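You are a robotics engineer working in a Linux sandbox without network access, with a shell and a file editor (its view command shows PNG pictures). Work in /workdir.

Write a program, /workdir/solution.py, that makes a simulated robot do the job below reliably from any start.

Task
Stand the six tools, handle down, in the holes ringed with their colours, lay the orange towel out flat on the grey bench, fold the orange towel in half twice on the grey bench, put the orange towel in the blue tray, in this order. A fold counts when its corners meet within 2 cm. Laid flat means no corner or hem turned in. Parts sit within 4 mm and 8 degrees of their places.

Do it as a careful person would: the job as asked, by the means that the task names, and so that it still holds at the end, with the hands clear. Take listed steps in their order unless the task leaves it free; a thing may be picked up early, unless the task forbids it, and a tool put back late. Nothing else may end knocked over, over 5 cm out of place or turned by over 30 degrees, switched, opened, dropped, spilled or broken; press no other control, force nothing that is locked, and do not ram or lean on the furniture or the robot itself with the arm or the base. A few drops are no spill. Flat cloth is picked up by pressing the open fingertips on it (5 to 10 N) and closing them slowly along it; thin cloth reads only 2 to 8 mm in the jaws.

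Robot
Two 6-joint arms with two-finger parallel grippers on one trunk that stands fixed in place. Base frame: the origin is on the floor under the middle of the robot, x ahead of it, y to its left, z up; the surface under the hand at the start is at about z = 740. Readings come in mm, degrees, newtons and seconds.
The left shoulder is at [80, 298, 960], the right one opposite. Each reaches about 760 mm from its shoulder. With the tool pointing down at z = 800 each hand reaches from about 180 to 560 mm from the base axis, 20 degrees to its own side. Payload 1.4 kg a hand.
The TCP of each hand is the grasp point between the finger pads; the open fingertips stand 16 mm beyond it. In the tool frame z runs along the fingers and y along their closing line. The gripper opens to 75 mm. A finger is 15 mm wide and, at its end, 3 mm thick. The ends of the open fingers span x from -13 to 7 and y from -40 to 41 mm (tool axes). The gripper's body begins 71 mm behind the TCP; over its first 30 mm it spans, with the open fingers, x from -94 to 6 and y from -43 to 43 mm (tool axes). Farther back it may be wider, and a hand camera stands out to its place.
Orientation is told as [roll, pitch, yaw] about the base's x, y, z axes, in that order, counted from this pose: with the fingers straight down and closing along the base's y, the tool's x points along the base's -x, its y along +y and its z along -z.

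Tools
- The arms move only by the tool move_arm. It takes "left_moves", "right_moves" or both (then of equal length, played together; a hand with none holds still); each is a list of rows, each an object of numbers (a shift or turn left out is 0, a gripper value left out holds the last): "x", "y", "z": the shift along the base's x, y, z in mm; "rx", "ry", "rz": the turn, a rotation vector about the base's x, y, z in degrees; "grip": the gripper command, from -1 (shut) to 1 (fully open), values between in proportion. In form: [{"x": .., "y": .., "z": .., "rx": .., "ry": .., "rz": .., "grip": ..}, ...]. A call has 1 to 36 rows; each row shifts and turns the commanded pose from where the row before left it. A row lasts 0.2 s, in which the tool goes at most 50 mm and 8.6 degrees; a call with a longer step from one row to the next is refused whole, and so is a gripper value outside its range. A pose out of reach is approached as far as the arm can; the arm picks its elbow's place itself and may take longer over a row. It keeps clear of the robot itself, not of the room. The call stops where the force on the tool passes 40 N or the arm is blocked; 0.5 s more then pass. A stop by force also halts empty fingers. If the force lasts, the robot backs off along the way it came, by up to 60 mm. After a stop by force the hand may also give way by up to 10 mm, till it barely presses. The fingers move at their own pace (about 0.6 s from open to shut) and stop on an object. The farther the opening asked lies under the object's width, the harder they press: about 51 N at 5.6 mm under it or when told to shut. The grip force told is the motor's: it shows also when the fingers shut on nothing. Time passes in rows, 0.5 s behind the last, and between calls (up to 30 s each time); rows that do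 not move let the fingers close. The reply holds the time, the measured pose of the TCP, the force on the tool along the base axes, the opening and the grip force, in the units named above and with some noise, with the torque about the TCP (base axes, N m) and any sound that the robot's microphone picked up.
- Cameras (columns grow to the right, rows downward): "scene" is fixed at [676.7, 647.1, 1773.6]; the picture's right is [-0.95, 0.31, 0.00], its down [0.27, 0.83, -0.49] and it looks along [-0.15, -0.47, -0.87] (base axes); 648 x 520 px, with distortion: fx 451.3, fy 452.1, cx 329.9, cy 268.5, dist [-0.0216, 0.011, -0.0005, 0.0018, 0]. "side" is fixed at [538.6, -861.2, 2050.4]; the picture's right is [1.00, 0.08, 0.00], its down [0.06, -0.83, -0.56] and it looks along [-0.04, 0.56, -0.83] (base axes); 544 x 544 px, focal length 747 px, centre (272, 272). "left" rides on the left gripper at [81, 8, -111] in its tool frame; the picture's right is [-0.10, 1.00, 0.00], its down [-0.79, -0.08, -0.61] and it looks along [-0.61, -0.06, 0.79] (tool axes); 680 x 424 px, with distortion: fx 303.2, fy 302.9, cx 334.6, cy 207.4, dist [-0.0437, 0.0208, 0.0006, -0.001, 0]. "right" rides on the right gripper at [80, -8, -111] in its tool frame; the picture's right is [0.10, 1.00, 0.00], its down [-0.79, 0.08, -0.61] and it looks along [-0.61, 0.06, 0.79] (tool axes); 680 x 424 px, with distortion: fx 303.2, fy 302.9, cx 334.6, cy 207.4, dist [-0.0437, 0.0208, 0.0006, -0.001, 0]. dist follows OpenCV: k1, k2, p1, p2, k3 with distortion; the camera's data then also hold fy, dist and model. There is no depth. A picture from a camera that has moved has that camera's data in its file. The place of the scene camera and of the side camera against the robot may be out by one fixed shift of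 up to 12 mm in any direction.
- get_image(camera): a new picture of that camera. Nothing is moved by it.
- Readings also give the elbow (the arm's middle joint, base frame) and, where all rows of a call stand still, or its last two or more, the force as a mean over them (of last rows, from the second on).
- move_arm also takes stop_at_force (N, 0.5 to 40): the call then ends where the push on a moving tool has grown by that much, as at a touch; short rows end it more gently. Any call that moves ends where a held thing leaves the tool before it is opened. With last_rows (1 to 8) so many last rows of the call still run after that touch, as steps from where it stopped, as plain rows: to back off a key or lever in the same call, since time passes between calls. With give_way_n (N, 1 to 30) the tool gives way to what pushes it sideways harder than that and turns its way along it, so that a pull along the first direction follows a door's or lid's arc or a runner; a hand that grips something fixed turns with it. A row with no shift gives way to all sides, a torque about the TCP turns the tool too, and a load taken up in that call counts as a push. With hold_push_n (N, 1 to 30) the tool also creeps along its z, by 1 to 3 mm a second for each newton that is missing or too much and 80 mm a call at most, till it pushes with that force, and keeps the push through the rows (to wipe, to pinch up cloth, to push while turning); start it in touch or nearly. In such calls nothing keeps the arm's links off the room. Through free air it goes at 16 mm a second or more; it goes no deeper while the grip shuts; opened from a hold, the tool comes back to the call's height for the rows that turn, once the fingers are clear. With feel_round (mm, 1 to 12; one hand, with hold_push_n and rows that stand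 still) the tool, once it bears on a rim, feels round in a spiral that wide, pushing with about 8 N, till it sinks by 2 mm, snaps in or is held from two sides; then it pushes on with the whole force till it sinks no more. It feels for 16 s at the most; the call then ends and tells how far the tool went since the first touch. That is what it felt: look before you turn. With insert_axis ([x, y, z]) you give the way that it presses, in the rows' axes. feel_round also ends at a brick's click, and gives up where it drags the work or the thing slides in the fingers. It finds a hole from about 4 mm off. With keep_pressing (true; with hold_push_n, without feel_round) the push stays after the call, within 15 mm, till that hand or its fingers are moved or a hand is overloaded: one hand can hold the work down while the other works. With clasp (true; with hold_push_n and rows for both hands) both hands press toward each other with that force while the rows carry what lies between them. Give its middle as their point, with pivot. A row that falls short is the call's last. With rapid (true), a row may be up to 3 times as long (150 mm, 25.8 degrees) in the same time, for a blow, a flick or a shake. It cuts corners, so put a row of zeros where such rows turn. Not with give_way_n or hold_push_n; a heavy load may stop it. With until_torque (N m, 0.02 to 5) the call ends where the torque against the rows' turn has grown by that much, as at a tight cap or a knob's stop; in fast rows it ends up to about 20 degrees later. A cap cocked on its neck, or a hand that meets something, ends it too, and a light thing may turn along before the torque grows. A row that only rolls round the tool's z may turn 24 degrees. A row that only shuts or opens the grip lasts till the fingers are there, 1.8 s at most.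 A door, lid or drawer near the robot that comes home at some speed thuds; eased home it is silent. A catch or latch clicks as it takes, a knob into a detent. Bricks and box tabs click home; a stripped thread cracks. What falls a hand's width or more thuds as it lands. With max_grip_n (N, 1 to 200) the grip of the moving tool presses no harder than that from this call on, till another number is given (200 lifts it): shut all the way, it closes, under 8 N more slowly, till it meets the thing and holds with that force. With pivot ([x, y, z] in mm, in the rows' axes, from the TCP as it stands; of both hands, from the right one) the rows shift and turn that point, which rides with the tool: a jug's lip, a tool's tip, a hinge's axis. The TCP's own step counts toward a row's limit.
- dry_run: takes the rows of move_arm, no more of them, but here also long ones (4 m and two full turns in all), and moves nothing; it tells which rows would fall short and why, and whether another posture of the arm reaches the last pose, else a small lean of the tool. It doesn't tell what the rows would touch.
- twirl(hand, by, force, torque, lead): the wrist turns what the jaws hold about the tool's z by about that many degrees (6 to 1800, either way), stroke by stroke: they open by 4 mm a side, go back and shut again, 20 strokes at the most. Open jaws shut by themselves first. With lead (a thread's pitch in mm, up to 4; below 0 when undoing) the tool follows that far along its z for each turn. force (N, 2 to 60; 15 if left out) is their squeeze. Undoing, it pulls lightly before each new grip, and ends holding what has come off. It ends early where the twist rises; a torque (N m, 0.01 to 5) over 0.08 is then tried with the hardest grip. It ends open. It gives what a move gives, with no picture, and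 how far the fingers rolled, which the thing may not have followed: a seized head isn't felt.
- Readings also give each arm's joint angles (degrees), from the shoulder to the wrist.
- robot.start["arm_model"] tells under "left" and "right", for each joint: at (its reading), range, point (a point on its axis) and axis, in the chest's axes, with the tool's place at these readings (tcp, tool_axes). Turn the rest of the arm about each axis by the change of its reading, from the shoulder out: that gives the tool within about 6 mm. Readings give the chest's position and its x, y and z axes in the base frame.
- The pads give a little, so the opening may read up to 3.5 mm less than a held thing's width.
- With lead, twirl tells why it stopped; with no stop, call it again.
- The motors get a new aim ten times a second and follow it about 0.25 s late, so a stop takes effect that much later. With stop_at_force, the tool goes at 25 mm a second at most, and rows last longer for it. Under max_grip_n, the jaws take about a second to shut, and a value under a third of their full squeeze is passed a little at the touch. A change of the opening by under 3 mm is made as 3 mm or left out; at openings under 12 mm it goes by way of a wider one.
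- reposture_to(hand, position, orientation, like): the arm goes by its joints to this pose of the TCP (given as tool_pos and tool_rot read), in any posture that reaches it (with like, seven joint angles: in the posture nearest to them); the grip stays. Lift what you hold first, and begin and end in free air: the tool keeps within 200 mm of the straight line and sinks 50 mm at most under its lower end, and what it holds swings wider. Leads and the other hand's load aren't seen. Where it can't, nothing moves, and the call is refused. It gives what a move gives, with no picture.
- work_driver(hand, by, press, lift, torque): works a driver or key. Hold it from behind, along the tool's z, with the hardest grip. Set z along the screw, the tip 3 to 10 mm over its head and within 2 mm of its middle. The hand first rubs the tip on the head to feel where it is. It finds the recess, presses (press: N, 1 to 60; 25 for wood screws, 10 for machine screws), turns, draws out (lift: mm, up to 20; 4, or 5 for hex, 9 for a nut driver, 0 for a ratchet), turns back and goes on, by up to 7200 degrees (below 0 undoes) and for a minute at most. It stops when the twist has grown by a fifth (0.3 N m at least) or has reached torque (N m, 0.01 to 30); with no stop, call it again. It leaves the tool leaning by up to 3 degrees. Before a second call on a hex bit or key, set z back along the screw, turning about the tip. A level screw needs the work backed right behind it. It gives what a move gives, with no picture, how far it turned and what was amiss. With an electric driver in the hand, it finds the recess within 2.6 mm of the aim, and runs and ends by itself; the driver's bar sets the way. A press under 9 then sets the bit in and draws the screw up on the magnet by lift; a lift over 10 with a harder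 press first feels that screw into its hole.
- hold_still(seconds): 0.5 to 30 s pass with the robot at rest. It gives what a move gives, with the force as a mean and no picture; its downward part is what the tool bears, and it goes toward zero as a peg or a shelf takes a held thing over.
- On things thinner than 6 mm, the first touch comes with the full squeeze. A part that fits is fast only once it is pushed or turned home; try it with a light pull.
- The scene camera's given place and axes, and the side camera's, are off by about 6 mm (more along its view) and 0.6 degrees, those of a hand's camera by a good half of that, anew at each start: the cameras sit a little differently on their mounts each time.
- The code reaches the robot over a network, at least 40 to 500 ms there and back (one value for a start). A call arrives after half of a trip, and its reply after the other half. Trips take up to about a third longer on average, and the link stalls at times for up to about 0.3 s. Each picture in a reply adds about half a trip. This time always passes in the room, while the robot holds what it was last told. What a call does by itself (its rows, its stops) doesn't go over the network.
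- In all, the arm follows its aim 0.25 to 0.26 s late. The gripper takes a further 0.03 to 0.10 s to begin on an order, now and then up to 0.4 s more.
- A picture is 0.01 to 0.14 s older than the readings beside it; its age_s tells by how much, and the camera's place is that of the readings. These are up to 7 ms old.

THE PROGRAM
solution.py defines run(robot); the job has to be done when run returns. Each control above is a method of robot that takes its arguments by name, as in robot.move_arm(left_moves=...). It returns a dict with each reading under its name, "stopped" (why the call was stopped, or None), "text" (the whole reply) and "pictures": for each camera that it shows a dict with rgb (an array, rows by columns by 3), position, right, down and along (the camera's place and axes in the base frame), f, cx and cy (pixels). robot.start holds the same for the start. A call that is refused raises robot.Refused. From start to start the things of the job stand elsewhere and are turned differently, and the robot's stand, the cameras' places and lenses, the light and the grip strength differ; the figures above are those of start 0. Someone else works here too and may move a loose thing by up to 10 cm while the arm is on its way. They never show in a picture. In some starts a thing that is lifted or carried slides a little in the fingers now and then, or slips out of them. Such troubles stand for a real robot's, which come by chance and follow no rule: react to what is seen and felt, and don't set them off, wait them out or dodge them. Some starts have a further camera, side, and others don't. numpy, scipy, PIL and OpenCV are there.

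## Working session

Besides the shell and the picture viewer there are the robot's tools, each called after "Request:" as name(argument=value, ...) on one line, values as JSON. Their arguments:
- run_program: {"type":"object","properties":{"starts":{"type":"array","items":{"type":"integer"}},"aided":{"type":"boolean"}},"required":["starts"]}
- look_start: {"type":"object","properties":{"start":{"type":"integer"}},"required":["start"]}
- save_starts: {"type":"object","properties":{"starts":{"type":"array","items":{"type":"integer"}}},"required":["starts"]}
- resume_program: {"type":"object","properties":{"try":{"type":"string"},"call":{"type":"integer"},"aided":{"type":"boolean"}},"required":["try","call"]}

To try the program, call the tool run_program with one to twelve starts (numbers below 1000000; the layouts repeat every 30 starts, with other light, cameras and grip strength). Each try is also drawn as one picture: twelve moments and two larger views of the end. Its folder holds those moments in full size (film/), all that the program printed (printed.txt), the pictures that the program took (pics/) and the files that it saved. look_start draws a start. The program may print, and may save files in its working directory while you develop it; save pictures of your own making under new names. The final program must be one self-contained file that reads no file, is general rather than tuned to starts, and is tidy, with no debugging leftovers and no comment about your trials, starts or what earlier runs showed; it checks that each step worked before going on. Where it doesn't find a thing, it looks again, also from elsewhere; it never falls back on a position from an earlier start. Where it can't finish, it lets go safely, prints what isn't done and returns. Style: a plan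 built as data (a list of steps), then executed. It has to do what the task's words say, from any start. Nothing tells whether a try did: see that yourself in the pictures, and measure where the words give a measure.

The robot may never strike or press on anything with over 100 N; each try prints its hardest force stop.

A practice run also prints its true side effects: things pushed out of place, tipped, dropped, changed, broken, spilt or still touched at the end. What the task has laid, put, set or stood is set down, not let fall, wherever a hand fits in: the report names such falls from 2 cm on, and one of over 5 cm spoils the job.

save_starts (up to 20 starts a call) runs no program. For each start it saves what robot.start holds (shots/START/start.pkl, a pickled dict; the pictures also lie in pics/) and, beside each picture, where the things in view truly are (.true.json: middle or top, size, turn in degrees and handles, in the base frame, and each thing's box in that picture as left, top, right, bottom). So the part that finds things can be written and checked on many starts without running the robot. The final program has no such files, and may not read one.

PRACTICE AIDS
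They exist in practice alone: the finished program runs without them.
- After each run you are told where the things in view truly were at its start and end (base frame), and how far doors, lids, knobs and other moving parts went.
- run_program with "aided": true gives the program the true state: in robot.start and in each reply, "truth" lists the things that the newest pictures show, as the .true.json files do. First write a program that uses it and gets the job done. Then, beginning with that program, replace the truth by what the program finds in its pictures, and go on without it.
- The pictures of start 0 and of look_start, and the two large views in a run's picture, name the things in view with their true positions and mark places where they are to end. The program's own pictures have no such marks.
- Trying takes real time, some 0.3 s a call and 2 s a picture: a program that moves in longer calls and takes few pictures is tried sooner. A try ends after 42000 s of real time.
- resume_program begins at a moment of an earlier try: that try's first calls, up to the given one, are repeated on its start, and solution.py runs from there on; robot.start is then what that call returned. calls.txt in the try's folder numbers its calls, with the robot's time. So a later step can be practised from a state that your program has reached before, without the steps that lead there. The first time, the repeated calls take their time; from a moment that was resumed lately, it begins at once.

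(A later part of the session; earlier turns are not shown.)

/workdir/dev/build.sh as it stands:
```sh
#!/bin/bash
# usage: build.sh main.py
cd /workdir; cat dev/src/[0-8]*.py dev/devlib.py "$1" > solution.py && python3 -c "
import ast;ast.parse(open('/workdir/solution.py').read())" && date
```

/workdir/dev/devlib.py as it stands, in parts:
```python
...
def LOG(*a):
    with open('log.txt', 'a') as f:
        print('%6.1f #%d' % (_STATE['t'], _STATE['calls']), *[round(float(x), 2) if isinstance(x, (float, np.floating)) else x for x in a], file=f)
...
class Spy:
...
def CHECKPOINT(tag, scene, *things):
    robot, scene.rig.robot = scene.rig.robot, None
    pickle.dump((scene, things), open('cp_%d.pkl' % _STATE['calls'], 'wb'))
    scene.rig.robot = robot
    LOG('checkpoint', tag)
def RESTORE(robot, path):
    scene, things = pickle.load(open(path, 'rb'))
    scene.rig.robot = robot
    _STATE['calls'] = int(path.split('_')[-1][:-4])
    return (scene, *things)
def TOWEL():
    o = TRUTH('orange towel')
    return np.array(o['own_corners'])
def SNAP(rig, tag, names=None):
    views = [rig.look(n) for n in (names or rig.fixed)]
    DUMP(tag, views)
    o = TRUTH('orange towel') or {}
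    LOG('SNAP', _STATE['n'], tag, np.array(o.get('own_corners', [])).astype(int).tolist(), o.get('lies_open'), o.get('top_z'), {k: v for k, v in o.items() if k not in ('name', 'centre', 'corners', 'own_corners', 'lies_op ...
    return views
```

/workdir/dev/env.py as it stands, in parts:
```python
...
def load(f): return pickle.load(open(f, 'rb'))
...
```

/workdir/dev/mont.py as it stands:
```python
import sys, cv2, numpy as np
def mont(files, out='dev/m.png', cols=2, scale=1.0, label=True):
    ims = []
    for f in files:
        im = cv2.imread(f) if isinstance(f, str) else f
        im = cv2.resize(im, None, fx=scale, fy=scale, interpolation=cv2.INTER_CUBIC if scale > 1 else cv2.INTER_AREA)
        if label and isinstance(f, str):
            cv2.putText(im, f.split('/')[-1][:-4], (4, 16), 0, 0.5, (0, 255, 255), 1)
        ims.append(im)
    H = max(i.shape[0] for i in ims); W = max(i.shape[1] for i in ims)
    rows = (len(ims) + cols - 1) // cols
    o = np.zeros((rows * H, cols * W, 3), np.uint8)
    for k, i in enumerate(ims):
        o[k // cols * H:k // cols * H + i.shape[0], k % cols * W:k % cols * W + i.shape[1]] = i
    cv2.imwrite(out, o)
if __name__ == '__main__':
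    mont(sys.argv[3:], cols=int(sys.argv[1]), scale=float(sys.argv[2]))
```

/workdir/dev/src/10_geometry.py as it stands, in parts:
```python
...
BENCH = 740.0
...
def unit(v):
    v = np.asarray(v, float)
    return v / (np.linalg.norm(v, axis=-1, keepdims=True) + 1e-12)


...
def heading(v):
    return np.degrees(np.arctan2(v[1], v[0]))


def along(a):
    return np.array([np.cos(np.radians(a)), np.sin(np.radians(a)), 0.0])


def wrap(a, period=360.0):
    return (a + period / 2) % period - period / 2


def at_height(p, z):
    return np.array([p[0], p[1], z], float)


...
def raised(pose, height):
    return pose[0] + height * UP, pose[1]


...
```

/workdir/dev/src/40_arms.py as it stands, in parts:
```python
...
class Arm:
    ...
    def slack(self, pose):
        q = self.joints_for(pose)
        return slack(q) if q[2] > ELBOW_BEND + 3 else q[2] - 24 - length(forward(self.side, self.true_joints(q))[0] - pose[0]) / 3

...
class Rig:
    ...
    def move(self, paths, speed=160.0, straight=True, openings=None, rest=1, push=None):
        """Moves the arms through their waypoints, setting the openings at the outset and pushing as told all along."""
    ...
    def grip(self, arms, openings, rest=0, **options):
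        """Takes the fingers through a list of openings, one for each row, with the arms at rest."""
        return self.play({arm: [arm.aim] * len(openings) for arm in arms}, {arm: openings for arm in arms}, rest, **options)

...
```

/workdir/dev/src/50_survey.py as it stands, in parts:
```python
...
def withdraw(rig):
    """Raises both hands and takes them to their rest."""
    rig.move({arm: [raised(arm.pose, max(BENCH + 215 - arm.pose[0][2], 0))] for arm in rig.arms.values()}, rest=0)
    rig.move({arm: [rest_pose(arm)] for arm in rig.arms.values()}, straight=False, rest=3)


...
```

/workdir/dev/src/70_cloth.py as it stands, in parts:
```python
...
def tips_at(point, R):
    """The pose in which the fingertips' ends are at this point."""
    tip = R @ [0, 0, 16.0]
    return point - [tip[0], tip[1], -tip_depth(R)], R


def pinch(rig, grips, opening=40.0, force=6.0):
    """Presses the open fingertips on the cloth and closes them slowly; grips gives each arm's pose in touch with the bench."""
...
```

```bash
cd /workdir; cat dev/src/60_tools.py; cat dev/t2.py dev/show.py dev/env.py dev/ed.py
```

```text
# ---------------------------------------------------------------- standing the tools
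# A handle is given as (end, axis): the middle of its free end, and the direction from there to the head.

GRASP_LEAN, GRASP_OPENING, LET_GO_OPENING = 22.0, 34.0, 26.0
# A handle that meets the near rim slides in as the wrist yields, one on the far rim jams: so aim a little short.
HOLE_AIM = np.array([-0.6, 0.0, 0.0])


def handle_in(frame, handle):
    return frame[0] + frame[1] @ handle[0], frame[1] @ handle[1]


def handle_scores(views, colour, ends, axes, first=2.0):
    """For each of many handles, how well the views show its colour on it, from first on, and none around it: 1 at best."""
    s = np.arange(first, HANDLE_LENGTH - 1, 3.0)
    total = count = 0
    for view in views:
        mask = cv2.GaussianBlur(colour_mask(view, colour).astype(np.float32), (0, 0), 0.8)
        side = unit(np.cross(axes, ends - view.pose[0]))[:, None]

        def amount(image, stations, offsets):
            return sum(sample(image, view.project(ends[:, None] + stations[:, None] * axes[:, None] + o * side)).sum(1) for o in offsets) / len(offsets)

        shown = amount(view.free, s, (-3.5, 0, 3.5))
        beyond = np.array([-3.0, -6, -9, HANDLE_LENGTH + 4, HANDLE_LENGTH + 8])[0 if first < 5 else 3:]
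        total = total + 1.5 * amount(mask, s, (-3.5, 0, 3.5)) - 0.5 * shown - amount(mask, s, (-10, 10)) - amount(mask, beyond, (0,))
        count = count + shown
    return total / max(count.max(), 8)


def fit_handle(views, colour, handle, frame, spread, with_end=True):
    """Fits a handle to the edges in the views; spread tells its freedom in the frame's axes. Also tells the share of edges that agree."""
    middle = handle[0] + HANDLE_LENGTH / 2 * handle[1]

    def trial(x):
        axis = turn(frame @ x[3:]) @ handle[1]
        return middle + frame @ x[:3] - HANDLE_LENGTH / 2 * axis, axis

    def edges_in(view, x):
        outline = Outline()
        outline.handle(*trial(x), view.pose[0], colour, 20, with_end)
        return outline.arrays()

    x = np.zeros(6)
    for reach in (7, 4, 3, 2):
        matches = [match_edges(view, view.pose, edges_in(view, x), reach, reach > 2) for view in views]

        def misfit(y):
            across = np.concatenate([((view.project(edges_in(view, y)[0][found]) - uv) * normal).sum(1)
                                     for view, (uv, normal, found) in zip(views, matches)]) / max(reach / 5, 0.5)
            return np.concatenate([np.sign(across) * np.sqrt(np.log1p(across ** 2)), y / spread])

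        solved = least_squares(misfit, x, method='lm', max_nfev=60)
        x = solved.x
    in_view = sum(view.sees(edges_in(view, x)[0]).sum() for view in views)
    return trial(x), (abs(solved.fun[:-6]) < 1.3).sum() / max(in_view, 20)


def lying_handle(views, colour, middle, yaw):
    """The handle that lies near this middle and heading, from two views or more, with its score."""
    rng = np.random.default_rng(0)
    mean, spread = np.array([*middle, yaw, 0.0]), np.array([9, 9, 12, 6, 7.0])
    for _ in range(6):
        x = mean + spread * rng.standard_normal((1200, 5))
        axes = np.column_stack([np.cos(np.radians(x[:, 3])), np.sin(np.radians(x[:, 3])), np.tan(np.radians(x[:, 4]))])
        axes = unit(axes)
        scores = handle_scores(views, colour, x[:, :3] - HANDLE_LENGTH / 2 * axes, axes)
        elite = x[np.argsort(scores)[-40:]]
        mean, spread = elite.mean(0), 1.3 * elite.std(0) + 0.2
    k = scores.argmax()
    middle, axis = x[k, :3], axes[k]

    def head_shows(way):
        line = middle + np.outer(np.arange(4.0, 32, 2) + HANDLE_LENGTH / 2, way)
        side = 17 * unit(np.cross(way, UP))
        shown = [sample(v.lab, v.project(np.array([line - side / 6, line, line + side / 6, line - side, line + side]))) for v in views]
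        return np.mean([length(s[:3, None] - s[None, 3:]).min(1).mean() for s in shown])

    axis = max((axis, -axis), key=head_shows)
    return fit_handle(views, colour, (middle - HANDLE_LENGTH / 2 * axis, axis), np.eye(3), np.full(6, 3.0))[0], scores[k]


def find_fixtures(scene):
    """Looks for the stand and the board anew; returns the views."""
    rig, board, stand = scene.rig, scene.board, scene.stand
    withdraw(rig)
    views = [rig.look(name) for name in rig.fixed]
    found = set()
    for fixture, shift, swerve in ((stand, 0, 20), (board, 0, -20), (stand, -90, 40), (stand, 90, -30)):
        if fixture not in found:
            view = look_at(rig, rig.left, fixture.to_base(fixture.middle + [0, shift, 0]), 360, swerve)
            if view:
                views.append(view)
                if stand.anchor(view, [level_pose(*search_stand(view, stand.rings))]):
                    found.add(stand)
                if board.anchor(view, [stand.pose, level_pose(*search_board(view)[:2])]):
                    found.add(board)
    if stand not in found:
        raise Failure('the stand is not in view')
    return views


def find_tool(scene, colour, views):
    """Finds a tool that is not where it was, first roughly by the given views and then from close by."""
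    rig, board = scene.rig, scene.board
    board.lying.pop(colour, None)
    plan = Plan((120, -200), (860, 560), 4.0)
    for further in ((), ((350, 50), (600, 50), (350, 430), (600, 430))):
        views = views + [view for xy in further for view in [look_at(rig, rig.left, at_height(xy, BENCH), 400)] if view]
        marks = [[(s, 0, 0) for s in np.linspace(-48, 48, 13)]]
        layers = {z: standing_out(plan, views, [colour], z, 1.0) for z in (7, 19, 31, 43)}
        for _ in range(3):
            (score, xy, yaw), z = max(((best_match(plan, [layer], marks, range(0, 180, 8)), z) for z, layer in layers.items()), key=lambda b: b[0][0])
            middle = at_height(xy, BENCH + z)
            close = [view for swerve in (-40, 40) for view in [look_at(rig, rig.left, middle, 270, swerve)] if view]
            if len(close) == 2:
                handle, score = lying_handle(close, colour, middle, yaw)
                LOG('  candidate', middle, yaw, score, handle[0], handle[1] * 57.3)
                if score > 0.5:
                    board.lying[colour] = handle_in(undo(board.pose), handle)
                    return
            for layer in layers.values():
                layer[length(plan.xy - xy) < 40] = 0
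    raise Failure('it is nowhere to be seen')


def plan_grasp(scene, colour, handle, stations):
    """The hand's pose that takes this handle with most room and reach, with the camera toward the handle's end; or None."""
    end, axis = handle
    level = along(heading(axis))
    points = np.vstack([gripper_points(GRASP_OPENING), gripper_points(2 * HANDLE_RADIUS)])
    best = (-4.0, None)
    for roll in (0, -8, 8, -16, 16, -24, 24, -34, 34):
        tilt = swing_onto(level, axis) @ turn(roll * level)
        R = tilt @ hand_axes(heading(axis), -GRASP_LEAN)
        for station in stations:
            for height in (4, 7, 10, 12):
                pose = end + station * axis + height * tilt @ UP, R
                reach = min(scene.rig.left.slack(raised(pose, up)) for up in (0, 60))
                if reach > 2:
                    room = scene.clearance(pose[0] + points @ R.T, but=colour)
                    merit = min(room, 3.5) + 0.2 * min(reach, 10) - 0.03 * abs(roll) - 0.3 * height + 0.06 * (station - stations[0])
                    best = max(best, (merit, pose, room, reach, roll, station, height), key=lambda b: b[0])
    LOG('  grasp', best[0], *best[2:])
    return best[1]


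def holds_tool(arm):
    return 7 < arm.width < 16


def take_tool(scene, colour):
    """Picks up a lying tool; returns its handle in the hand's frame."""
    rig, board, arm = scene.rig, scene.board, scene.rig.left
    end, axis = handle = handle_in(board.pose, board.lying[colour])
    grasp = (plan_grasp(scene, colour, handle, (50, 56, 62, 68))
             or plan_grasp(scene, colour, (end + HANDLE_LENGTH * axis, -axis), (48, 54, 60)))
    if grasp is None:
        raise Failure('the hand cannot get at it')
    held = handle_in(undo(grasp), handle)
    hover = raised(grasp, 55)
    above = at_height(hover[0], max(hover[0][2] + 40, min(arm.pose[0][2], BENCH + 170))), hover[1]
    rig.move({arm: [above], rig.right: [rest_pose(rig.right)]}, straight=False, openings={arm: GRASP_OPENING}, rest=0)
    rig.move({arm: [hover]}, rest=3)
    view = rig.look('left')
    if abs(board.lying[colour][0] - board.in_notch(colour)[0]).max() < 8:
        handle = handle_in(board.anchor(view) or board.pose, board.lying[colour])
    seen, share = fit_handle([view], colour, handle, rz(heading(axis)), np.array([8, 3, 0.5, 0.3, 0.3, 2.0]))
    score = handle_scores([view], colour, seen[0][None], seen[1][None])[0]
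    LOG('  lying', seen[0] - handle[0], seen[1] * 57.3, share, score)
    if share < 0.6 or score < 0.35:
        raise Failure('it has moved')
    R = swing_onto(axis, seen[1]) @ grasp[1]
    grasp = seen[0] - R @ held[0], R
    rig.move({arm: [raised(grasp, 25)]}, speed=90, rest=2)
    rig.settle({arm: raised(grasp, 25)}, 2.0, weights=(1, 1, 0.4))
    rig.move({arm: [grasp]}, speed=50, rest=2)
    LOG('  settled', rig.settle({arm: grasp}, 1.3), arm.pose[0] - grasp[0])
    rig.grip([arm], [24, 16, 0], rest=2)
    end, axis = handle_in(undo(arm.pose), seen)
    del board.lying[colour]
    rig.move({arm: [raised(grasp, 25)]}, speed=60, rest=0)
    if not holds_tool(arm):
        raise Failure('it is not in the fingers')
    return end * [1, 0, 1], unit(axis * [1, 0, 1])


def lay_tool_back(scene, colour, held):
    """Lays the held tool into its notch and lets go."""
    rig, board, arm = scene.rig, scene.board, scene.rig.left
    end, axis = handle_in(board.pose, board.in_notch(colour))
    R = hand_axes(heading(axis) + (180 if held[1][0] > 0 else 0), -GRASP_LEAN)
    R = swing_onto(R @ held[1], axis) @ R
    R = max((turn(roll * axis) @ R for roll in (0, -12, 12, -24, 24)), key=lambda R: min(arm.slack((end - R @ held[0], R)), 8))
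    goal = end + 2 * UP - R @ held[0], R
    rig.move({arm: [raised(arm.pose, max(BENCH + 150 - arm.pose[0][2], 0)), raised(goal, 110)]}, straight=False, rest=0)
    for height in (25, 0):
        rig.move({arm: [raised(goal, height)]}, speed=70, rest=2)
        rig.settle({arm: raised(goal, height)}, 2.0, tries=2)
    rig.grip([arm], [18, GRASP_OPENING], rest=2)
    rig.move({arm: [raised(goal, 70)]})
    board.lying[colour] = board.in_notch(colour)


def watching_pose(scene, colour):
    """Where the right hand sees a hole from the side, past the tools that stand."""
    stand, arm = scene.stand, scene.rig.right
    target, R = stand.to_base(stand.hole(colour) + 20 * UP), hand_axes(stand.yaw + 58, 50)
    poses = [(target - distance * R @ unit([-0.43, 0, 0.9]) - R @ arm.mount()[0], R) for distance in range(300, 520, 20)]
    return next((pose for pose in poses if arm.slack(pose) > 5), rest_pose(arm))


def upright_pose(held, end):
    """The hand's pose, in the stand's frame, that holds the tool upright with its handle's end at this place."""
    R = hand_axes(0, 90 - GRASP_LEAN)
    R = swing_onto(R @ held[1], UP) @ R
    return end - R @ held[0], R


def measure_held(scene, colour, held):
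    """Looks at the held tool with both hands; returns its handle in the hand's frame, and the stand's frame if the left hand saw it."""
    rig, stand, arm = scene.rig, scene.stand, scene.rig.left
    views = [rig.look('right'), rig.look('left')]
    if not holds_tool(arm):
        raise Failure('it has slipped out of the fingers')
    DUMP('held', ([copy.deepcopy(v) for v in views], stand, held, colour, arm))
    aside = stand.anchor(views[0])
    if aside is None:
        raise Failure('the stand has moved')
    frame = stand.anchor(views[1])
    views[0].pose = chain(frame or aside, chain(undo(aside), views[0].pose))
    parts = [arm.pose[0] + part @ arm.pose[1].T for part in gripper_parts(arm.width + 2)]
    ring = stand.to_base([stand.hole(colour) + (RING_RADIUS + 1) * along(a) for a in range(0, 360, 30)])
    views[0].hide(parts + [ring])
    views[1].hide([np.vstack(parts[3:6] + parts[8:11]), ring])
    slips = np.array([(angle, slide) for angle in range(-30, 31, 2) for slide in range(-30, 31, 2)])
    ends, axes = np.array([handle_in((arm.pose[0], arm.pose[1] @ ry(a)), (held[0] + s * held[1], held[1])) for a, s in slips]).transpose(1, 0, 2)
    scores = handle_scores(views, colour, ends, axes) - 0.002 * abs(slips).sum(1)
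    k = scores.argmax()
    seen, share = fit_handle(views, colour, (ends[k], axes[k]), arm.pose[1], np.array([3, 1.5, 3, 1.5, 4, 1.5]))
    found = handle_in(undo(arm.pose), seen)
    over = handle_in(undo(frame or aside), seen)
    LOG('  measured', scores[k], share, found[0], found[1] * 57.3, 'over hole', over[0] - stand.hole(colour), over[1] * 57.3, frame is None)
    if scores[k] < 0.25:
        raise Failure('it does not sit in the fingers as it should')
    return found, frame


def aim_at_hole(scene, colour, held):
    """Looks and corrects until the handle's end is just over its hole."""
    rig, stand, arm = scene.rig, scene.stand, scene.rig.left
    aim = stand.hole(colour) + HOLE_AIM
    for attempt in range(7):
        held, seen = measure_held(scene, colour, held)
        frame = seen or stand.pose
        end, axis = handle_in(undo(frame), handle_in(arm.pose, held))
        miss = end - aim
        near = length(axis[:2]) < 0.04 and miss[2] < 12
        if seen and near and abs(miss[0]) < 1.8 + 0.1 * attempt and abs(miss[1]) < 1.0 + 0.1 * attempt:
            break
        goal = chain(frame, upright_pose(held, aim + 6 * UP))
        fine = near and length(miss[:2]) < 5
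        if not fine:
            rig.move({arm: [raised(goal, max(miss[2] - 14, 0)), goal]}, speed=50, rest=2)
        rig.settle({arm: goal}, 0.7 if fine else 1.0, held[0], (1, 1, 0.4), swing=not fine)
    return held, frame


def lower_into_hole(scene, colour, held, frame):
    """Lowers the handle to the bottom of the hole, as far as the hand has room; tells whether it went in."""
    rig, arm = scene.rig, scene.rig.left
    aim, above = scene.stand.hole(colour) + HOLE_AIM, arm.pose

    def miss():
        return handle_in(undo(frame), handle_in(arm.pose, held))[0] - aim

    def pose_at(ahead, depth):
        return above[0] + frame[1] @ [ahead - first[0], 0, -depth - first[2]], above[1]

    first = miss()
    for ahead, depth in ((0, 8), (-3, 9), (0, 13)):
        rig.move({arm: [pose_at(ahead, depth)]}, speed=25, rest=2)
        LOG('  down', depth, miss(), arm.force)
        if miss()[2] < -5.5:
            break
    else:
        rig.move({arm: [raised(above, 3)]}, speed=40, rest=2)
        return False
    points = gripper_points(LET_GO_OPENING) @ above[1].T
    deepest = next((d for d in np.arange(HOLE_DEPTH - 1, 18, -1) if scene.clearance(pose_at(0, d)[0] + points) > 2.5), 18)
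    for depth in (17, deepest):
        rig.move({arm: [pose_at(0.4, depth)]}, speed=25, rest=2)
    LOG('  down', depth, miss(), arm.force)
    return miss()[2] < -12


def put_in_hole(scene, colour, held):
    """Turns the held tool upright, sets it down in its hole, and backs away."""
    rig, stand, arm = scene.rig, scene.stand, scene.rig.left
    hole, watch = stand.hole(colour), watching_pose(scene, colour)
    rig.move({arm: [raised(arm.pose, max(BENCH + 115 - arm.pose[0][2], 0))] + [stand.placed(upright_pose(held, hole + way)) for way in ([-65, 0, 50], 25 * UP)],
              rig.right: [rig.right.pose, pose_between(rig.right.pose, watch, 0.6), watch]}, speed=120, rest=3)
    for _ in range(4):
        held, frame = aim_at_hole(scene, colour, held)
        if lower_into_hole(scene, colour, held, frame):
            break
    else:
        raise Failure('it does not go into its hole')
    rig.grip([arm], [17, LET_GO_OPENING], rest=2)
    (p, R), back = arm.pose, -along(stand.yaw)
    rig.move({arm: [(p + 35 * back + 16 * UP, R), (p + 70 * back + 70 * UP, R)]}, speed=70, rest=1)


def stands_in_hole(scene, colour, view):
    frame = scene.stand.anchor(view)
    if frame is None:
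        return False
    end, axis = handle_in(frame, scene.stand.in_hole(colour))
    axes = unit(axis + [(x, y, 0) for x in (-0.03, 0, 0.03) for y in (-0.03, 0, 0.03)])
    score = handle_scores([view], colour, np.tile(end, (len(axes), 1)), axes, HOLE_DEPTH + 4).max()
    LOG('  STANDS', colour, score, [(o['tilt'], o['foot_top_z'][0]) for n, o in _STATE['truth'].items() if n.startswith(colour + ' ') and 'tray' not in n])
    return score > 0.5


def stand_tool(scene, colour):
    """Stands one tool in its hole, looking for things anew whenever they are not as expected."""
    rig, arm = scene.rig, scene.rig.left
    held = trouble = None
    for attempt in range(6):
        try:
            if trouble:
                views = find_fixtures(scene)
                if held and not holds_tool(arm):
                    held = None
                if held and attempt >= 3:
                    held = lay_tool_back(scene, colour, held)
                if not held:
                    rig.move({arm: [rest_pose(arm)], rig.right: [watching_pose(scene, colour)]}, straight=False, openings={arm: FULL_OPENING}, rest=3)
                    if stands_in_hole(scene, colour, rig.look('right')):
                        break
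                    rig.move({rig.right: [rest_pose(rig.right)]}, straight=False)
                    find_tool(scene, colour, views)
            held = held or take_tool(scene, colour)
            if held[1][0] > 0:
                held = lay_tool_back(scene, colour, held)
                held = take_tool(scene, colour)
            put_in_hole(scene, colour, held)
            held = None
            if stands_in_hole(scene, colour, rig.look('right')):
                break
            raise Failure('it does not stand in its hole')
        except Failure as failure:
            trouble = failure
            LOG('TROUBLE', colour, failure)
    else:
        if held and holds_tool(arm):
            lay_tool_back(scene, colour, held)
        raise trouble
    scene.stand.filled.add(colour)

def run(robot):
    robot = Spy(robot)
    scene = Scene(robot); rig = scene.rig
    survey(scene)
    CHECKPOINT('surveyed', scene)
    for colour in ('green', 'purple', 'yellow', 'black', 'blue', 'red'):
        LOG(colour)
        try:
            stand_tool(scene, colour)
        except Failure as e:
            LOG('FAILED', colour, e)
            CHECKPOINT('failed', scene)
            return
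    withdraw(rig)
    rig.grip([rig.left], [75], rest=3)
    CHECKPOINT('tools', scene)
    DUMP('top', [rig.look(n) for n in rig.fixed])
exec(open('/workdir/dev/env.py').read())
# usage: show.py cols scale pkl...   shows the views inside the dumps, hand views turned upright
def views_in(o):
    if isinstance(o, View) or type(o).__name__=='View': return [o]
    if isinstance(o,(list,tuple)): return [v for x in o for v in views_in(x)]
    return []
ims=[]
for f in sys.argv[3:]:
    for v in views_in(load(f)):
        im=v.rgb[...,::-1].copy()
        ims.append(cv2.rotate(im,cv2.ROTATE_180) if v.name in SIDES else im)
mont(ims,'/workdir/dev/m.png',int(sys.argv[1]),float(sys.argv[2]))
import glob, sys
sys.path.insert(0, '/workdir/dev')
for _f in sorted(glob.glob('/workdir/dev/src/[0-8]*.py')) + ['/workdir/dev/devlib.py']:
    exec(compile(open(_f).read(), _f, 'exec'))
ALIAS()
from mont import mont
def LOG(*a): print(*[round(float(x), 2) if isinstance(x, (float, np.floating)) else x for x in a])
def SAVE(name, image): pass
def DUMP(name, thing): pass
def load(f): return pickle.load(open(f, 'rb'))
import json
def picture_of(f):
    p = json.load(open(f[:-4] + '.json')); p['rgb'] = cv2.imread(f)[..., ::-1].copy(); return p
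class Replay:
    "gives the pictures of a run in their order"
    def __init__(self, run):
        self.start = load('/workdir/shots/%s/start.pkl' % run.split('start')[1])
        self.files = [f for f in sorted(glob.glob('/workdir/runs/%s/pics/*.png' % run)) if not os.path.basename(f).startswith('000')]
    def get_image(self, camera):
        f = self.files.pop(0); assert camera in os.path.basename(f), (f, camera)
        return {'pictures': {camera: picture_of(f)}}
def survey_views(run, n=14):
    r = Replay(run); rig = Rig(r); views = []
    while len(views) < n:
        name = os.path.basename(r.files[0])[:-4].split('_')[-1]
        if name == 'right' and len(views) > 4 and views[-1].name == 'left': break
        views.append(rig.look(name))
    return rig, views
def sub(f,a,b,n=1):
    f='/workdir/dev/src/'+f if '/' not in f else f
    s=open(f).read(); assert a in s,(f,a); open(f,'w').write(s.replace(a,b) if n==0 else s.replace(a,b,n))
def cut(f,a,b,new):
    "replace from the start of a up to (not including) b; b=None: to the end"
    f='/workdir/dev/src/'+f if '/' not in f else f
    s=open(f).read(); i=s.index(a); j=len(s) if b is None else s.index(b,i+1); open(f,'w').write(s[:i]+new+s[j:])
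```

```bash
cd /workdir; ls runs/012_start6 runs/012_start6/film; cat runs/012_start6/log.txt | cut -c1-400; python3 -c "
import json
for o in json.load(open('shots/6/pics/000_scene.true.json')) if 1 else []:
    print(o)
" | cut -c1-600; ls shots/6 shots/6/pics
```

```text
runs/012_start6:
calls.txt
cp_70.pkl
d001_hang.pkl
d002_trail.pkl
d003_hover.pkl
d004_shut.pkl
d005_diagonal.pkl
film
film.png
log.txt
pics
printed.txt
solution.py

runs/012_start6/film:
00_0s.png
01_17s.png
02_23s.png
03_36s.png
04_53s.png
05_66s.png
06_73s.png
07_87s.png
08_93s.png
09_99s.png
10_117s.png
11_123s.png
  82.5 #47 260 every row is in reach
  82.5 #48 230 every row is in reach
  82.5 #49 200 every row is in reach
  82.5 #50   REPLY {'left hand would fall short': "row 2 (row 2: the arm would meet the robot's body; short by 13.0 mm and 0.0 degrees; no clear posture reaches the last pose from here; it does with the tool turned by [-10.0, 11.0, 0.0] degrees about the base axes)"}
  82.5 #50 170 left hand would fall short: row 2 (row 2: the arm would meet the robot's body; short by 13.0 mm and 0.0 degrees; no clear posture reaches the last pose from here; it does with the tool turned by [-10.0, 11.0, 0.0] degrees about the base axes)
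  82.5 #50    slack [20, 42]
  87.2 #52 SNAP 1 hang [[484, 30, 748], [500, -35, 868], [480, 8, 1228], [523, 8, 960]] 0.1 1236.0 {}
  87.2 #52    slack [53]
  90.4 #53    slack [48]
  93.0 #56 SNAP 2 trail [[500, 26, 743], [416, -141, 742], [411, -214, 1006], [430, -193, 743]] 0.26 1016.0 {}
  93.0 #56 inward -110.32
  93.0 #56    slack [24]
  97.5 #58 SNAP 3 hover [[500, 26, 743], [416, -141, 742], [411, -214, 1006], [430, -193, 743]] 0.26 1015.0 {}
 102.6 #62   touch [-0.4 -0.6  3.9] [-0.4  0.1  1. ]
 103.8 #63   press [-0.9  0.3  1.1] [-4.4  2.9  6.2]
 116.8 #64   shut [0.2 1.3 1. ] [-5.   2.8  6.5] 4.8
 116.8 #65 SNAP 4 shut [[495, 15, 743], [428, -125, 742], [409, -216, 1006], [430, -193, 743]] 0.25 1015.0 {}
 116.8 #65    slack [24]
 118.2 #66    slack [44, 42]
 120.8 #67    slack [43, 41]
 122.8 #68 [ 448.9  197.1 1078.1] [ 448.9 -242.7 1082.7] [ 3.4 -1.4  1.4] [ 0.6  1.3 -2. ] 4.8 2.5
 122.8 #70 SNAP 5 diagonal [[459, 192, 1065], [443, 40, 849], [443, -261, 1060], [484, -106, 824]] 0.21 1080.0 {}
 122.8 #70 checkpoint diagonal
time_s
things
shots/6:
pics
start.pkl

shots/6/pics:
000_left.json
000_left.png
000_left.true.json
000_right.json
000_right.png
000_right.true.json
000_scene.json
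000_scene.png
000_scene.true.json
000_side.json
000_side.png
000_side.true.json
```

```bash
cd /workdir; python3 -c "
import json
for o in json.load(open('shots/6/pics/000_scene.true.json'))['things']:
    print(o)
" | cut -c1-700; python3 dev/show.py 3 1 runs/012_start6/d00[125]*.pkl
```

```text
{'name': 'tool stand', 'centre': [601.0, 297.0, 772.0], 'size': [208.0, 54.0, 40.0], 'yaw': -96.0, 'tilt': 0, 'foot_top_z': [752.0, 792.0], 'box': [431, 165, 489, 244]}
{'name': 'red mop brush', 'centre': [318.0, 330.0, 770.0], 'size': [16.0, 16.0, 156.0], 'yaw': -6.0, 'tilt': 90, 'foot_top_z': [761.0, 780.0], 'box': [328, 144, 360, 183]}
{'name': 'blue ball stylus', 'centre': [361.0, 327.0, 770.0], 'size': [13.0, 13.0, 152.0], 'yaw': -6.0, 'tilt': 90, 'foot_top_z': [762.0, 778.0], 'box': [346, 149, 377, 189]}
{'name': 'yellow sponge stick', 'centre': [403.0, 322.0, 770.0], 'size': [22.0, 22.0, 154.0], 'yaw': -6.0, 'tilt': 90, 'foot_top_z': [757.0, 784.0], 'box': [361, 155, 393, 197]}
{'name': 'green rubber shaper', 'centre': [447.0, 320.0, 770.0], 'size': [13.0, 13.0, 147.0], 'yaw': -6.0, 'tilt': 90, 'foot_top_z': [762.0, 778.0], 'box': [383, 160, 410, 200]}
{'name': 'purple liner brush', 'centre': [489.0, 312.0, 770.0], 'size': [13.0, 13.0, 154.0], 'yaw': -6.0, 'tilt': 90, 'foot_top_z': [762.0, 778.0], 'box': [399, 166, 428, 207]}
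{'name': 'black hole punch', 'centre': [532.0, 307.0, 770.0], 'size': [13.0, 13.0, 155.0], 'yaw': -6.0, 'tilt': 90, 'foot_top_z': [762.0, 778.0], 'box': [417, 171, 445, 215]}
{'name': 'orange towel', 'centre': [459.0, 23.0, 762.0], 'corners': [[465.0, 159.0, 758.0], [365.0, 32.0, 758.0], [422.0, -79.0, 755.0], [578.0, -75.0, 747.0]], 'top_z': 806.0, 'own_corners': [[385.0, 69.0, 743.0], [453.0, -39.0, 745.0], [578.0, -75.0, 747.0], [444.0, 84.0, 764.0]], 'lies_open': 0.3, 'box': [315, 232, 419, 340]}
{'name': 'grey bench', 'top': [480.0, 15.0, 740.0], 'size': [970.0, 650.0], 'yaw': -90.0}
{'name': 'blue tray', 'top': [511.0, -317.0, 744.0], 'size': [228.0, 288.0], 'yaw': -91.0}
{'name': 'tool board', 'centre': [466.0, 312.0, 754.0], 'size': [220.0, 340.0, 28.0], 'yaw': -96.0, 'tilt': 0, 'foot_top_z': [740.0, 768.0], 'box': [314, 142, 489, 250]}
```

View /workdir/dev/m.png

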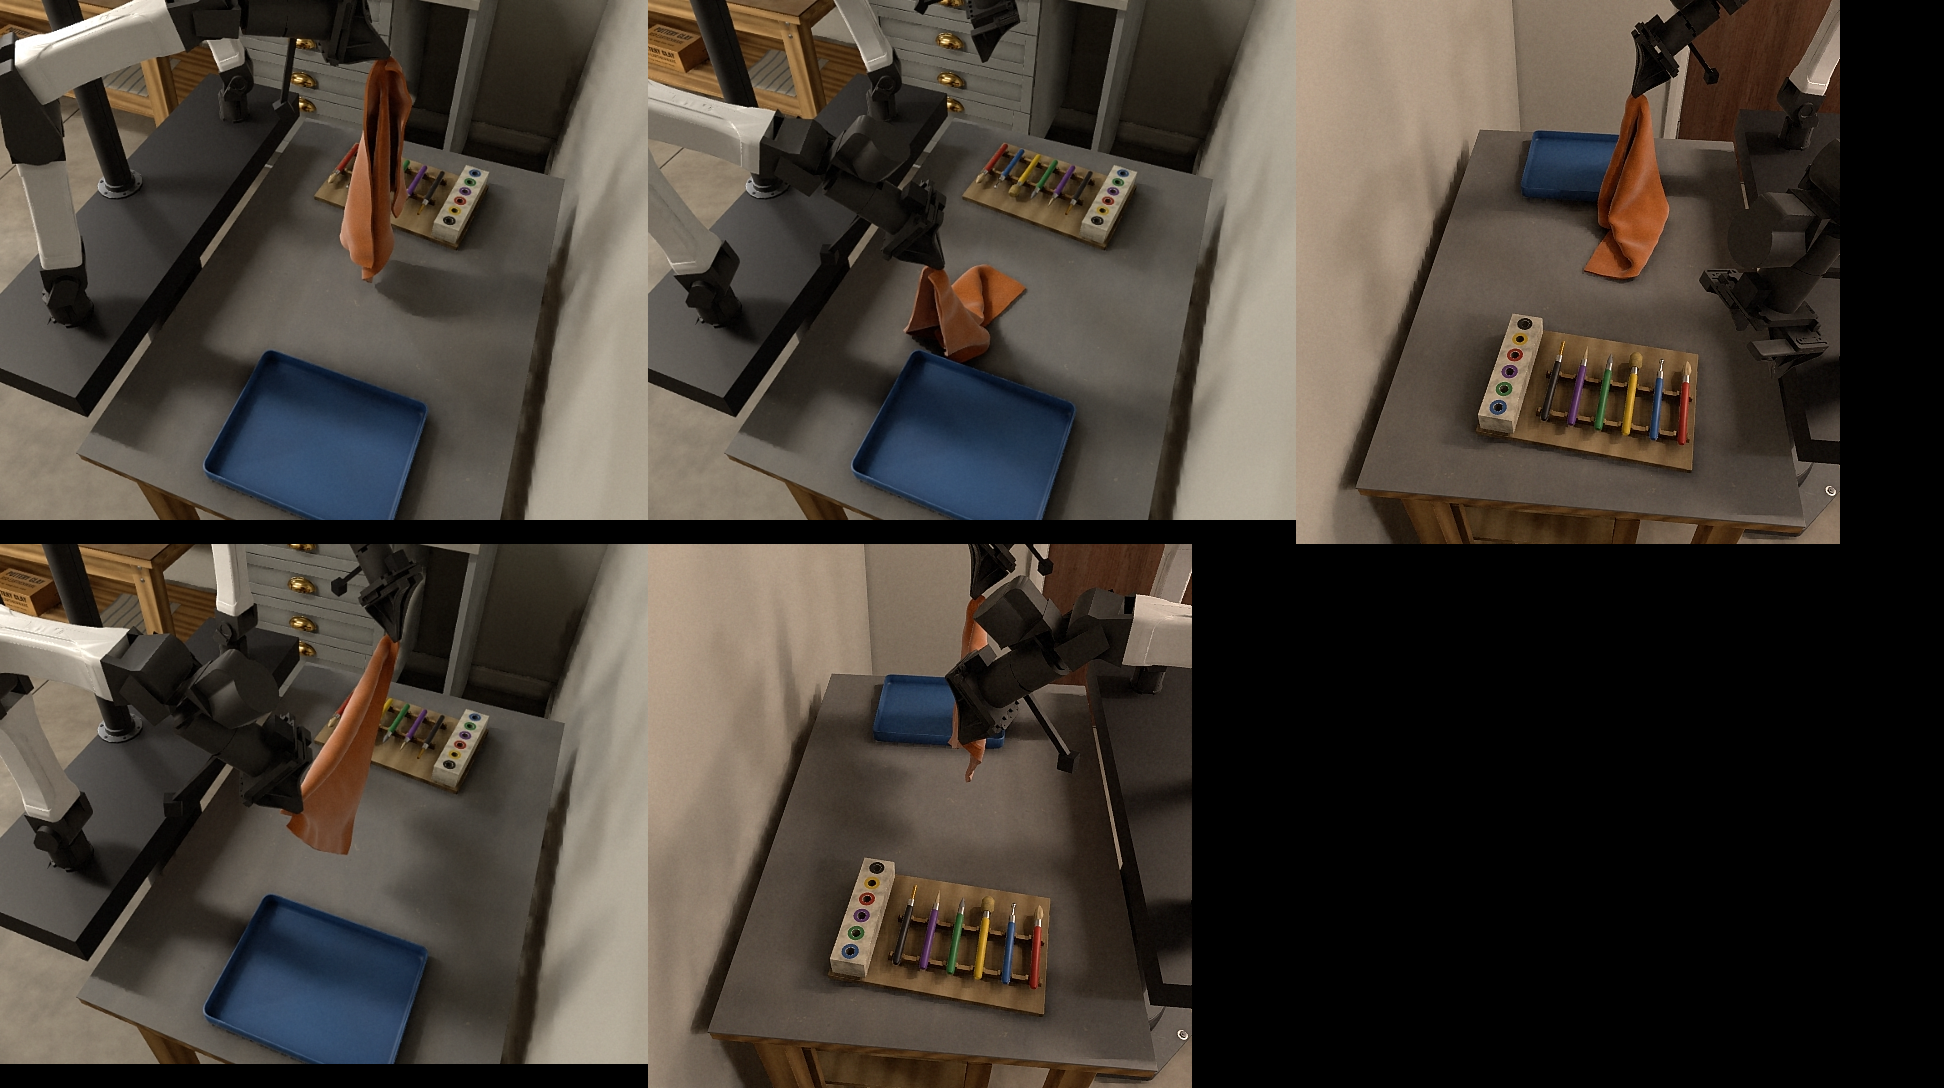

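```bash
cd /workdir; cat >> dev/devlib.py <<'EOF'
def two(rig, a, b, Ra, Rb):
    return {rig.left: (np.array(a, float), Ra), rig.right: (np.array(b, float), Rb)}
def go(rig, *steps, **k):
    LOG('   slack', [[round(a.slack(p)) for a, p in poses.items()] for poses in steps])
    rig.move({a: [poses[a] for poses in steps] for a in steps[0]}, **k)
EOF
cat > dev/t4.py <<'EOF'

def run(robot):
    robot = Spy(robot)
    scene, = RESTORE(robot, '/workdir/runs/012_start6/cp_70.pkl'); rig = scene.rig; L, R = rig.left, rig.right
    H = hand_axes
    go(rig, two(rig, [500, 220, 1020], [500, -220, 1020], H(-25, 45), H(25, 45)), rest=3)
    go(rig, two(rig, [470, 215, 960], [470, -215, 960], H(-25, 40), H(25, 40)),
       two(rig, [330, 200, 860], [330, -200, 860], H(-25, 30), H(25, 30)), speed=90, rest=3)
    SNAP(rig, 'tips')
    go(rig, two(rig, [300, 150, 860], [290, -160, 762], H(-25, 30), H(25, 20)), speed=90, rest=1)
    rig.grip([R], [35], rest=1)
    go(rig, {R: (np.array([260., -190, 860]), H(25, 20))}, rest=1)
    SNAP(rig, 'let', ['scene', 'side', 'right', 'left'])
    CHECKPOINT('let', scene)
    c = TOWEL(); b = c[1]
    inward = heading(unit(c[0] - b) * [1, 1, 0] + unit(c[2] - b) * [1, 1, 0])
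    LOG('inward', inward)
    pose = tips_at(at_height(b + 14 * along(inward), BENCH), H(wrap(inward + 90 - 45, 180) + 45, 10))
    go(rig, {R: raised(pose, 90)}, straight=False, rest=3)
    SNAP(rig, 'hover', ['right'])
    pinch(rig, {R: pose}, 45)
    SNAP(rig, 'shut', ['right'])
    go(rig, {R: raised(pose, 80)}, rest=0)
    go(rig, two(rig, [400, 120, 1000], [450, -100, 1000], H(-25, 40), H(45, 40)),
       two(rig, [560, 130, 1150], [560, -130, 1150], H(-20, 65), H(20, 65)), rest=5)
    LOG(L.pose[0], R.pose[0], L.force, R.force, L.width, R.width)
    SNAP(rig, 'edge', ['scene', 'side', 'right', 'left'])
    CHECKPOINT('edge', scene)
    go(rig, two(rig, [600, 135, 1105], [600, -135, 1105], H(-20, 60), H(20, 60)),
       two(rig, [400, 135, 900], [400, -135, 900], H(-25, 40), H(25, 40)),
       two(rig, [250, 135, 785], [250, -135, 785], H(-30, 25), H(30, 25)),
       two(rig, [225, 135, 765], [225, -135, 765], H(-30, 20), H(30, 20)), speed=110, rest=2)
    SNAP(rig, 'down', ['scene', 'side', 'right', 'left'])
    rig.grip([L, R], [35], rest=2)
    go(rig, two(rig, [215, 150, 850], [215, -150, 850], H(-30, 20), H(30, 20)), rest=2)
    SNAP(rig, 'off', ['right', 'left'])
    withdraw(rig)
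    SNAP(rig, 'flat')
    CHECKPOINT('flat', scene)
EOF
dev/build.sh dev/t4.py
```

```text
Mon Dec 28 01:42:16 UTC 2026
```

Request:
resume_program(try="runs/012_start6", call=70, aided=true)

```text
start 6: the program ran to its end; ended at 171 s after 39 calls; force stops 1, the hardest at 45 N; side effects: none; picture: runs/013_start6/film.png
truly, at the start (base frame, mm): tool stand middle [601.0, 297.0, 772.0], turned -96.0 degrees; red mop brush middle [318.0, 330.0, 770.0], turned -6.0 degrees; blue ball stylus middle [361.0, 327.0, 770.0], turned -6.0 degrees; yellow sponge stick middle [403.0, 322.0, 770.0], turned -6.0 degrees; green rubber shaper middle [447.0, 320.0, 770.0], turned -6.0 degrees; purple liner brush middle [489.0, 312.0, 770.0], turned -6.0 degrees; black hole punch middle [532.0, 307.0, 770.0], turned -6.0 degrees; orange towel middle [459.0, 23.0, 762.0], its own corners [[385.0, 69.0, 743.0], [453.0, -39.0, 745.0], [578.0, -75.0, 747.0], [444.0, 84.0, 764.0]], 30% lying open; grey bench top [480.0, 15.0, 740.0], turned -90.0 degrees; blue tray top [511.0, -317.0, 744.0], turned -91.0 degrees; tool board middle [466.0, 312.0, 754.0], turned -96.0 degrees
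truly, at the end (base frame, mm): tool stand middle [601.0, 297.0, 772.0], turned -96.0 degrees; red mop brush middle [318.0, 330.0, 770.0], turned -6.0 degrees; blue ball stylus middle [361.0, 327.0, 770.0], turned -6.0 degrees; yellow sponge stick middle [403.0, 322.0, 770.0], turned -6.0 degrees; green rubber shaper middle [447.0, 320.0, 770.0], turned -6.0 degrees; purple liner brush middle [489.0, 312.0, 770.0], turned -6.0 degrees; black hole punch middle [532.0, 307.0, 770.0], turned -6.0 degrees; orange towel middle [471.0, 120.0, 754.0], its own corners [[240.0, 172.0, 758.0], [515.0, 188.0, 753.0], [533.0, -59.0, 743.0], [631.0, 186.0, 798.0]], 45% lying open; grey bench top [480.0, 15.0, 740.0], turned -90.0 degrees; blue tray top [511.0, -317.0, 744.0], turned -91.0 degrees; tool board middle [466.0, 312.0, 754.0], turned -96.0 degrees; blue tray middle [511.0, -317.0, 755.0], turned -91.0 degrees
```

```bash
cd /workdir; cut -c1-260 runs/013_start6/log.txt; python3 dev/show.py 4 0.75 runs/013_start6/d00[1-5]*.pkl
```

```text
 122.9 #70    slack [[55, 55]]
 124.9 #71    slack [[62, 62], [29, 28]]
 128.8 #74 SNAP 1 tips [[336, 197, 845], [474, 63, 743], [319, -221, 842], [522, -82, 748]] 0.52 860.0 {}
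 128.8 #74    slack [[28, 25]]
 133.3 #76    slack [[26]]
 134.0 #77   REPLY {'right hand out of reach, approached as far as the arm can': "row 1 (row 1: the arm would meet the robot's body; short by 28.0 mm and 4.0 degrees)"}
 134.0 #81 SNAP 2 let [[306, 149, 844], [471, 66, 743], [294, -198, 755], [524, -78, 748]] 0.55 859.0 {}
 134.0 #81 checkpoint let
 134.0 #81 inward -161.99
 134.0 #81    slack [[-16]]
 135.5 #82   REPLY {'stopped': 'stopped in row 3 (right hand): the force on the tool passed its limit at 45 N (the readings are from after the stop); the commanded pose is now the measured one', 'stops so far': '1, the hardest at 45 N', 'stopped in row 3 (righ
 135.5 #83 SNAP 3 hover [[306, 150, 844], [470, 81, 743], [325, -185, 754], [538, -54, 748]] 0.54 859.0 {}
 140.3 #84   REPLY {'stops so far': '1, the hardest at 45 N'}
 142.1 #85   REPLY {'stops so far': '1, the hardest at 45 N'}
 144.0 #86   REPLY {'stops so far': '1, the hardest at 45 N'}
 145.8 #87   REPLY {'stops so far': '1, the hardest at 45 N'}
 145.8 #87   touch [-26.5 -21.1   2. ] [-0.7  0.1  7.8]
 147.6 #88   REPLY {'stops so far': '1, the hardest at 45 N'}
 147.6 #88   press [-27.4 -20.7  -0.3] [-3.9 -3.1 15.2]
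 149.7 #89   REPLY {'stopped': 'stopped in row 3 (right hand): the held thing left the tool; the commanded pose is now the measured one', 'stops so far': '1, the hardest at 45 N', 'stopped in row 3 (right hand)': 'the held thing left the tool; the commanded po
 149.7 #89   shut [-27.1 -20.3   3.3] [-3.3 -2.9 15.2] 27.5
 149.7 #90 SNAP 4 shut [[305, 149, 844], [440, 201, 744], [550, -63, 743], [561, 109, 746]] 0.47 859.0 {}
 149.7 #90    slack [[-15]]
 151.0 #91   REPLY {'stops so far': '1, the hardest at 45 N'}
 151.0 #91    slack [[54, 51], [47, 47]]
 156.6 #92   REPLY {'stops so far': '1, the hardest at 45 N'}
 156.6 #92 [ 564.1  122.9 1144.7] [ 559.5 -127.3 1146.1] [-4.3  0.9 -2.9] [-4.  -0.9 -2.3] 4.6 27.3
 156.6 #96 SNAP 5 edge [[578, 116, 1138], [661, 174, 888], [533, -59, 743], [682, 175, 777]] 0.18 1150.0 {}
 156.6 #96 checkpoint edge
 156.6 #96    slack [[38, 39], [43, 42], [18, 17], [17, 17]]
 162.3 #97   REPLY {'right hand out of reach, approached as far as the arm can': "row 24 (row 24: the arm would meet the robot's body; short by 8.0 mm and 1.0 degrees)", 'stops so far': '1, the hardest at 45 N'}
 162.3 #101 SNAP 6 down [[301, 130, 795], [514, 188, 753], [533, -59, 743], [631, 186, 798]] 0.43 810.0 {}
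 164.0 #102   REPLY {'stops so far': '1, the hardest at 45 N'}
 164.0 #102    slack [[23, 22]]
 165.9 #103   REPLY {'stops so far': '1, the hardest at 45 N'}
 165.9 #105 SNAP 7 off [[240, 172, 758], [515, 188, 753], [533, -59, 743], [631, 186, 798]] 0.45 798.0 {}
 167.5 #106   REPLY {'stops so far': '1, the hardest at 45 N'}
 170.6 #107   REPLY {'stops so far': '1, the hardest at 45 N'}
 170.6 #109 SNAP 8 flat [[240, 172, 758], [515, 188, 753], [533, -59, 743], [631, 186, 798]] 0.45 798.0 {}
 170.6 #109 checkpoint flat
```

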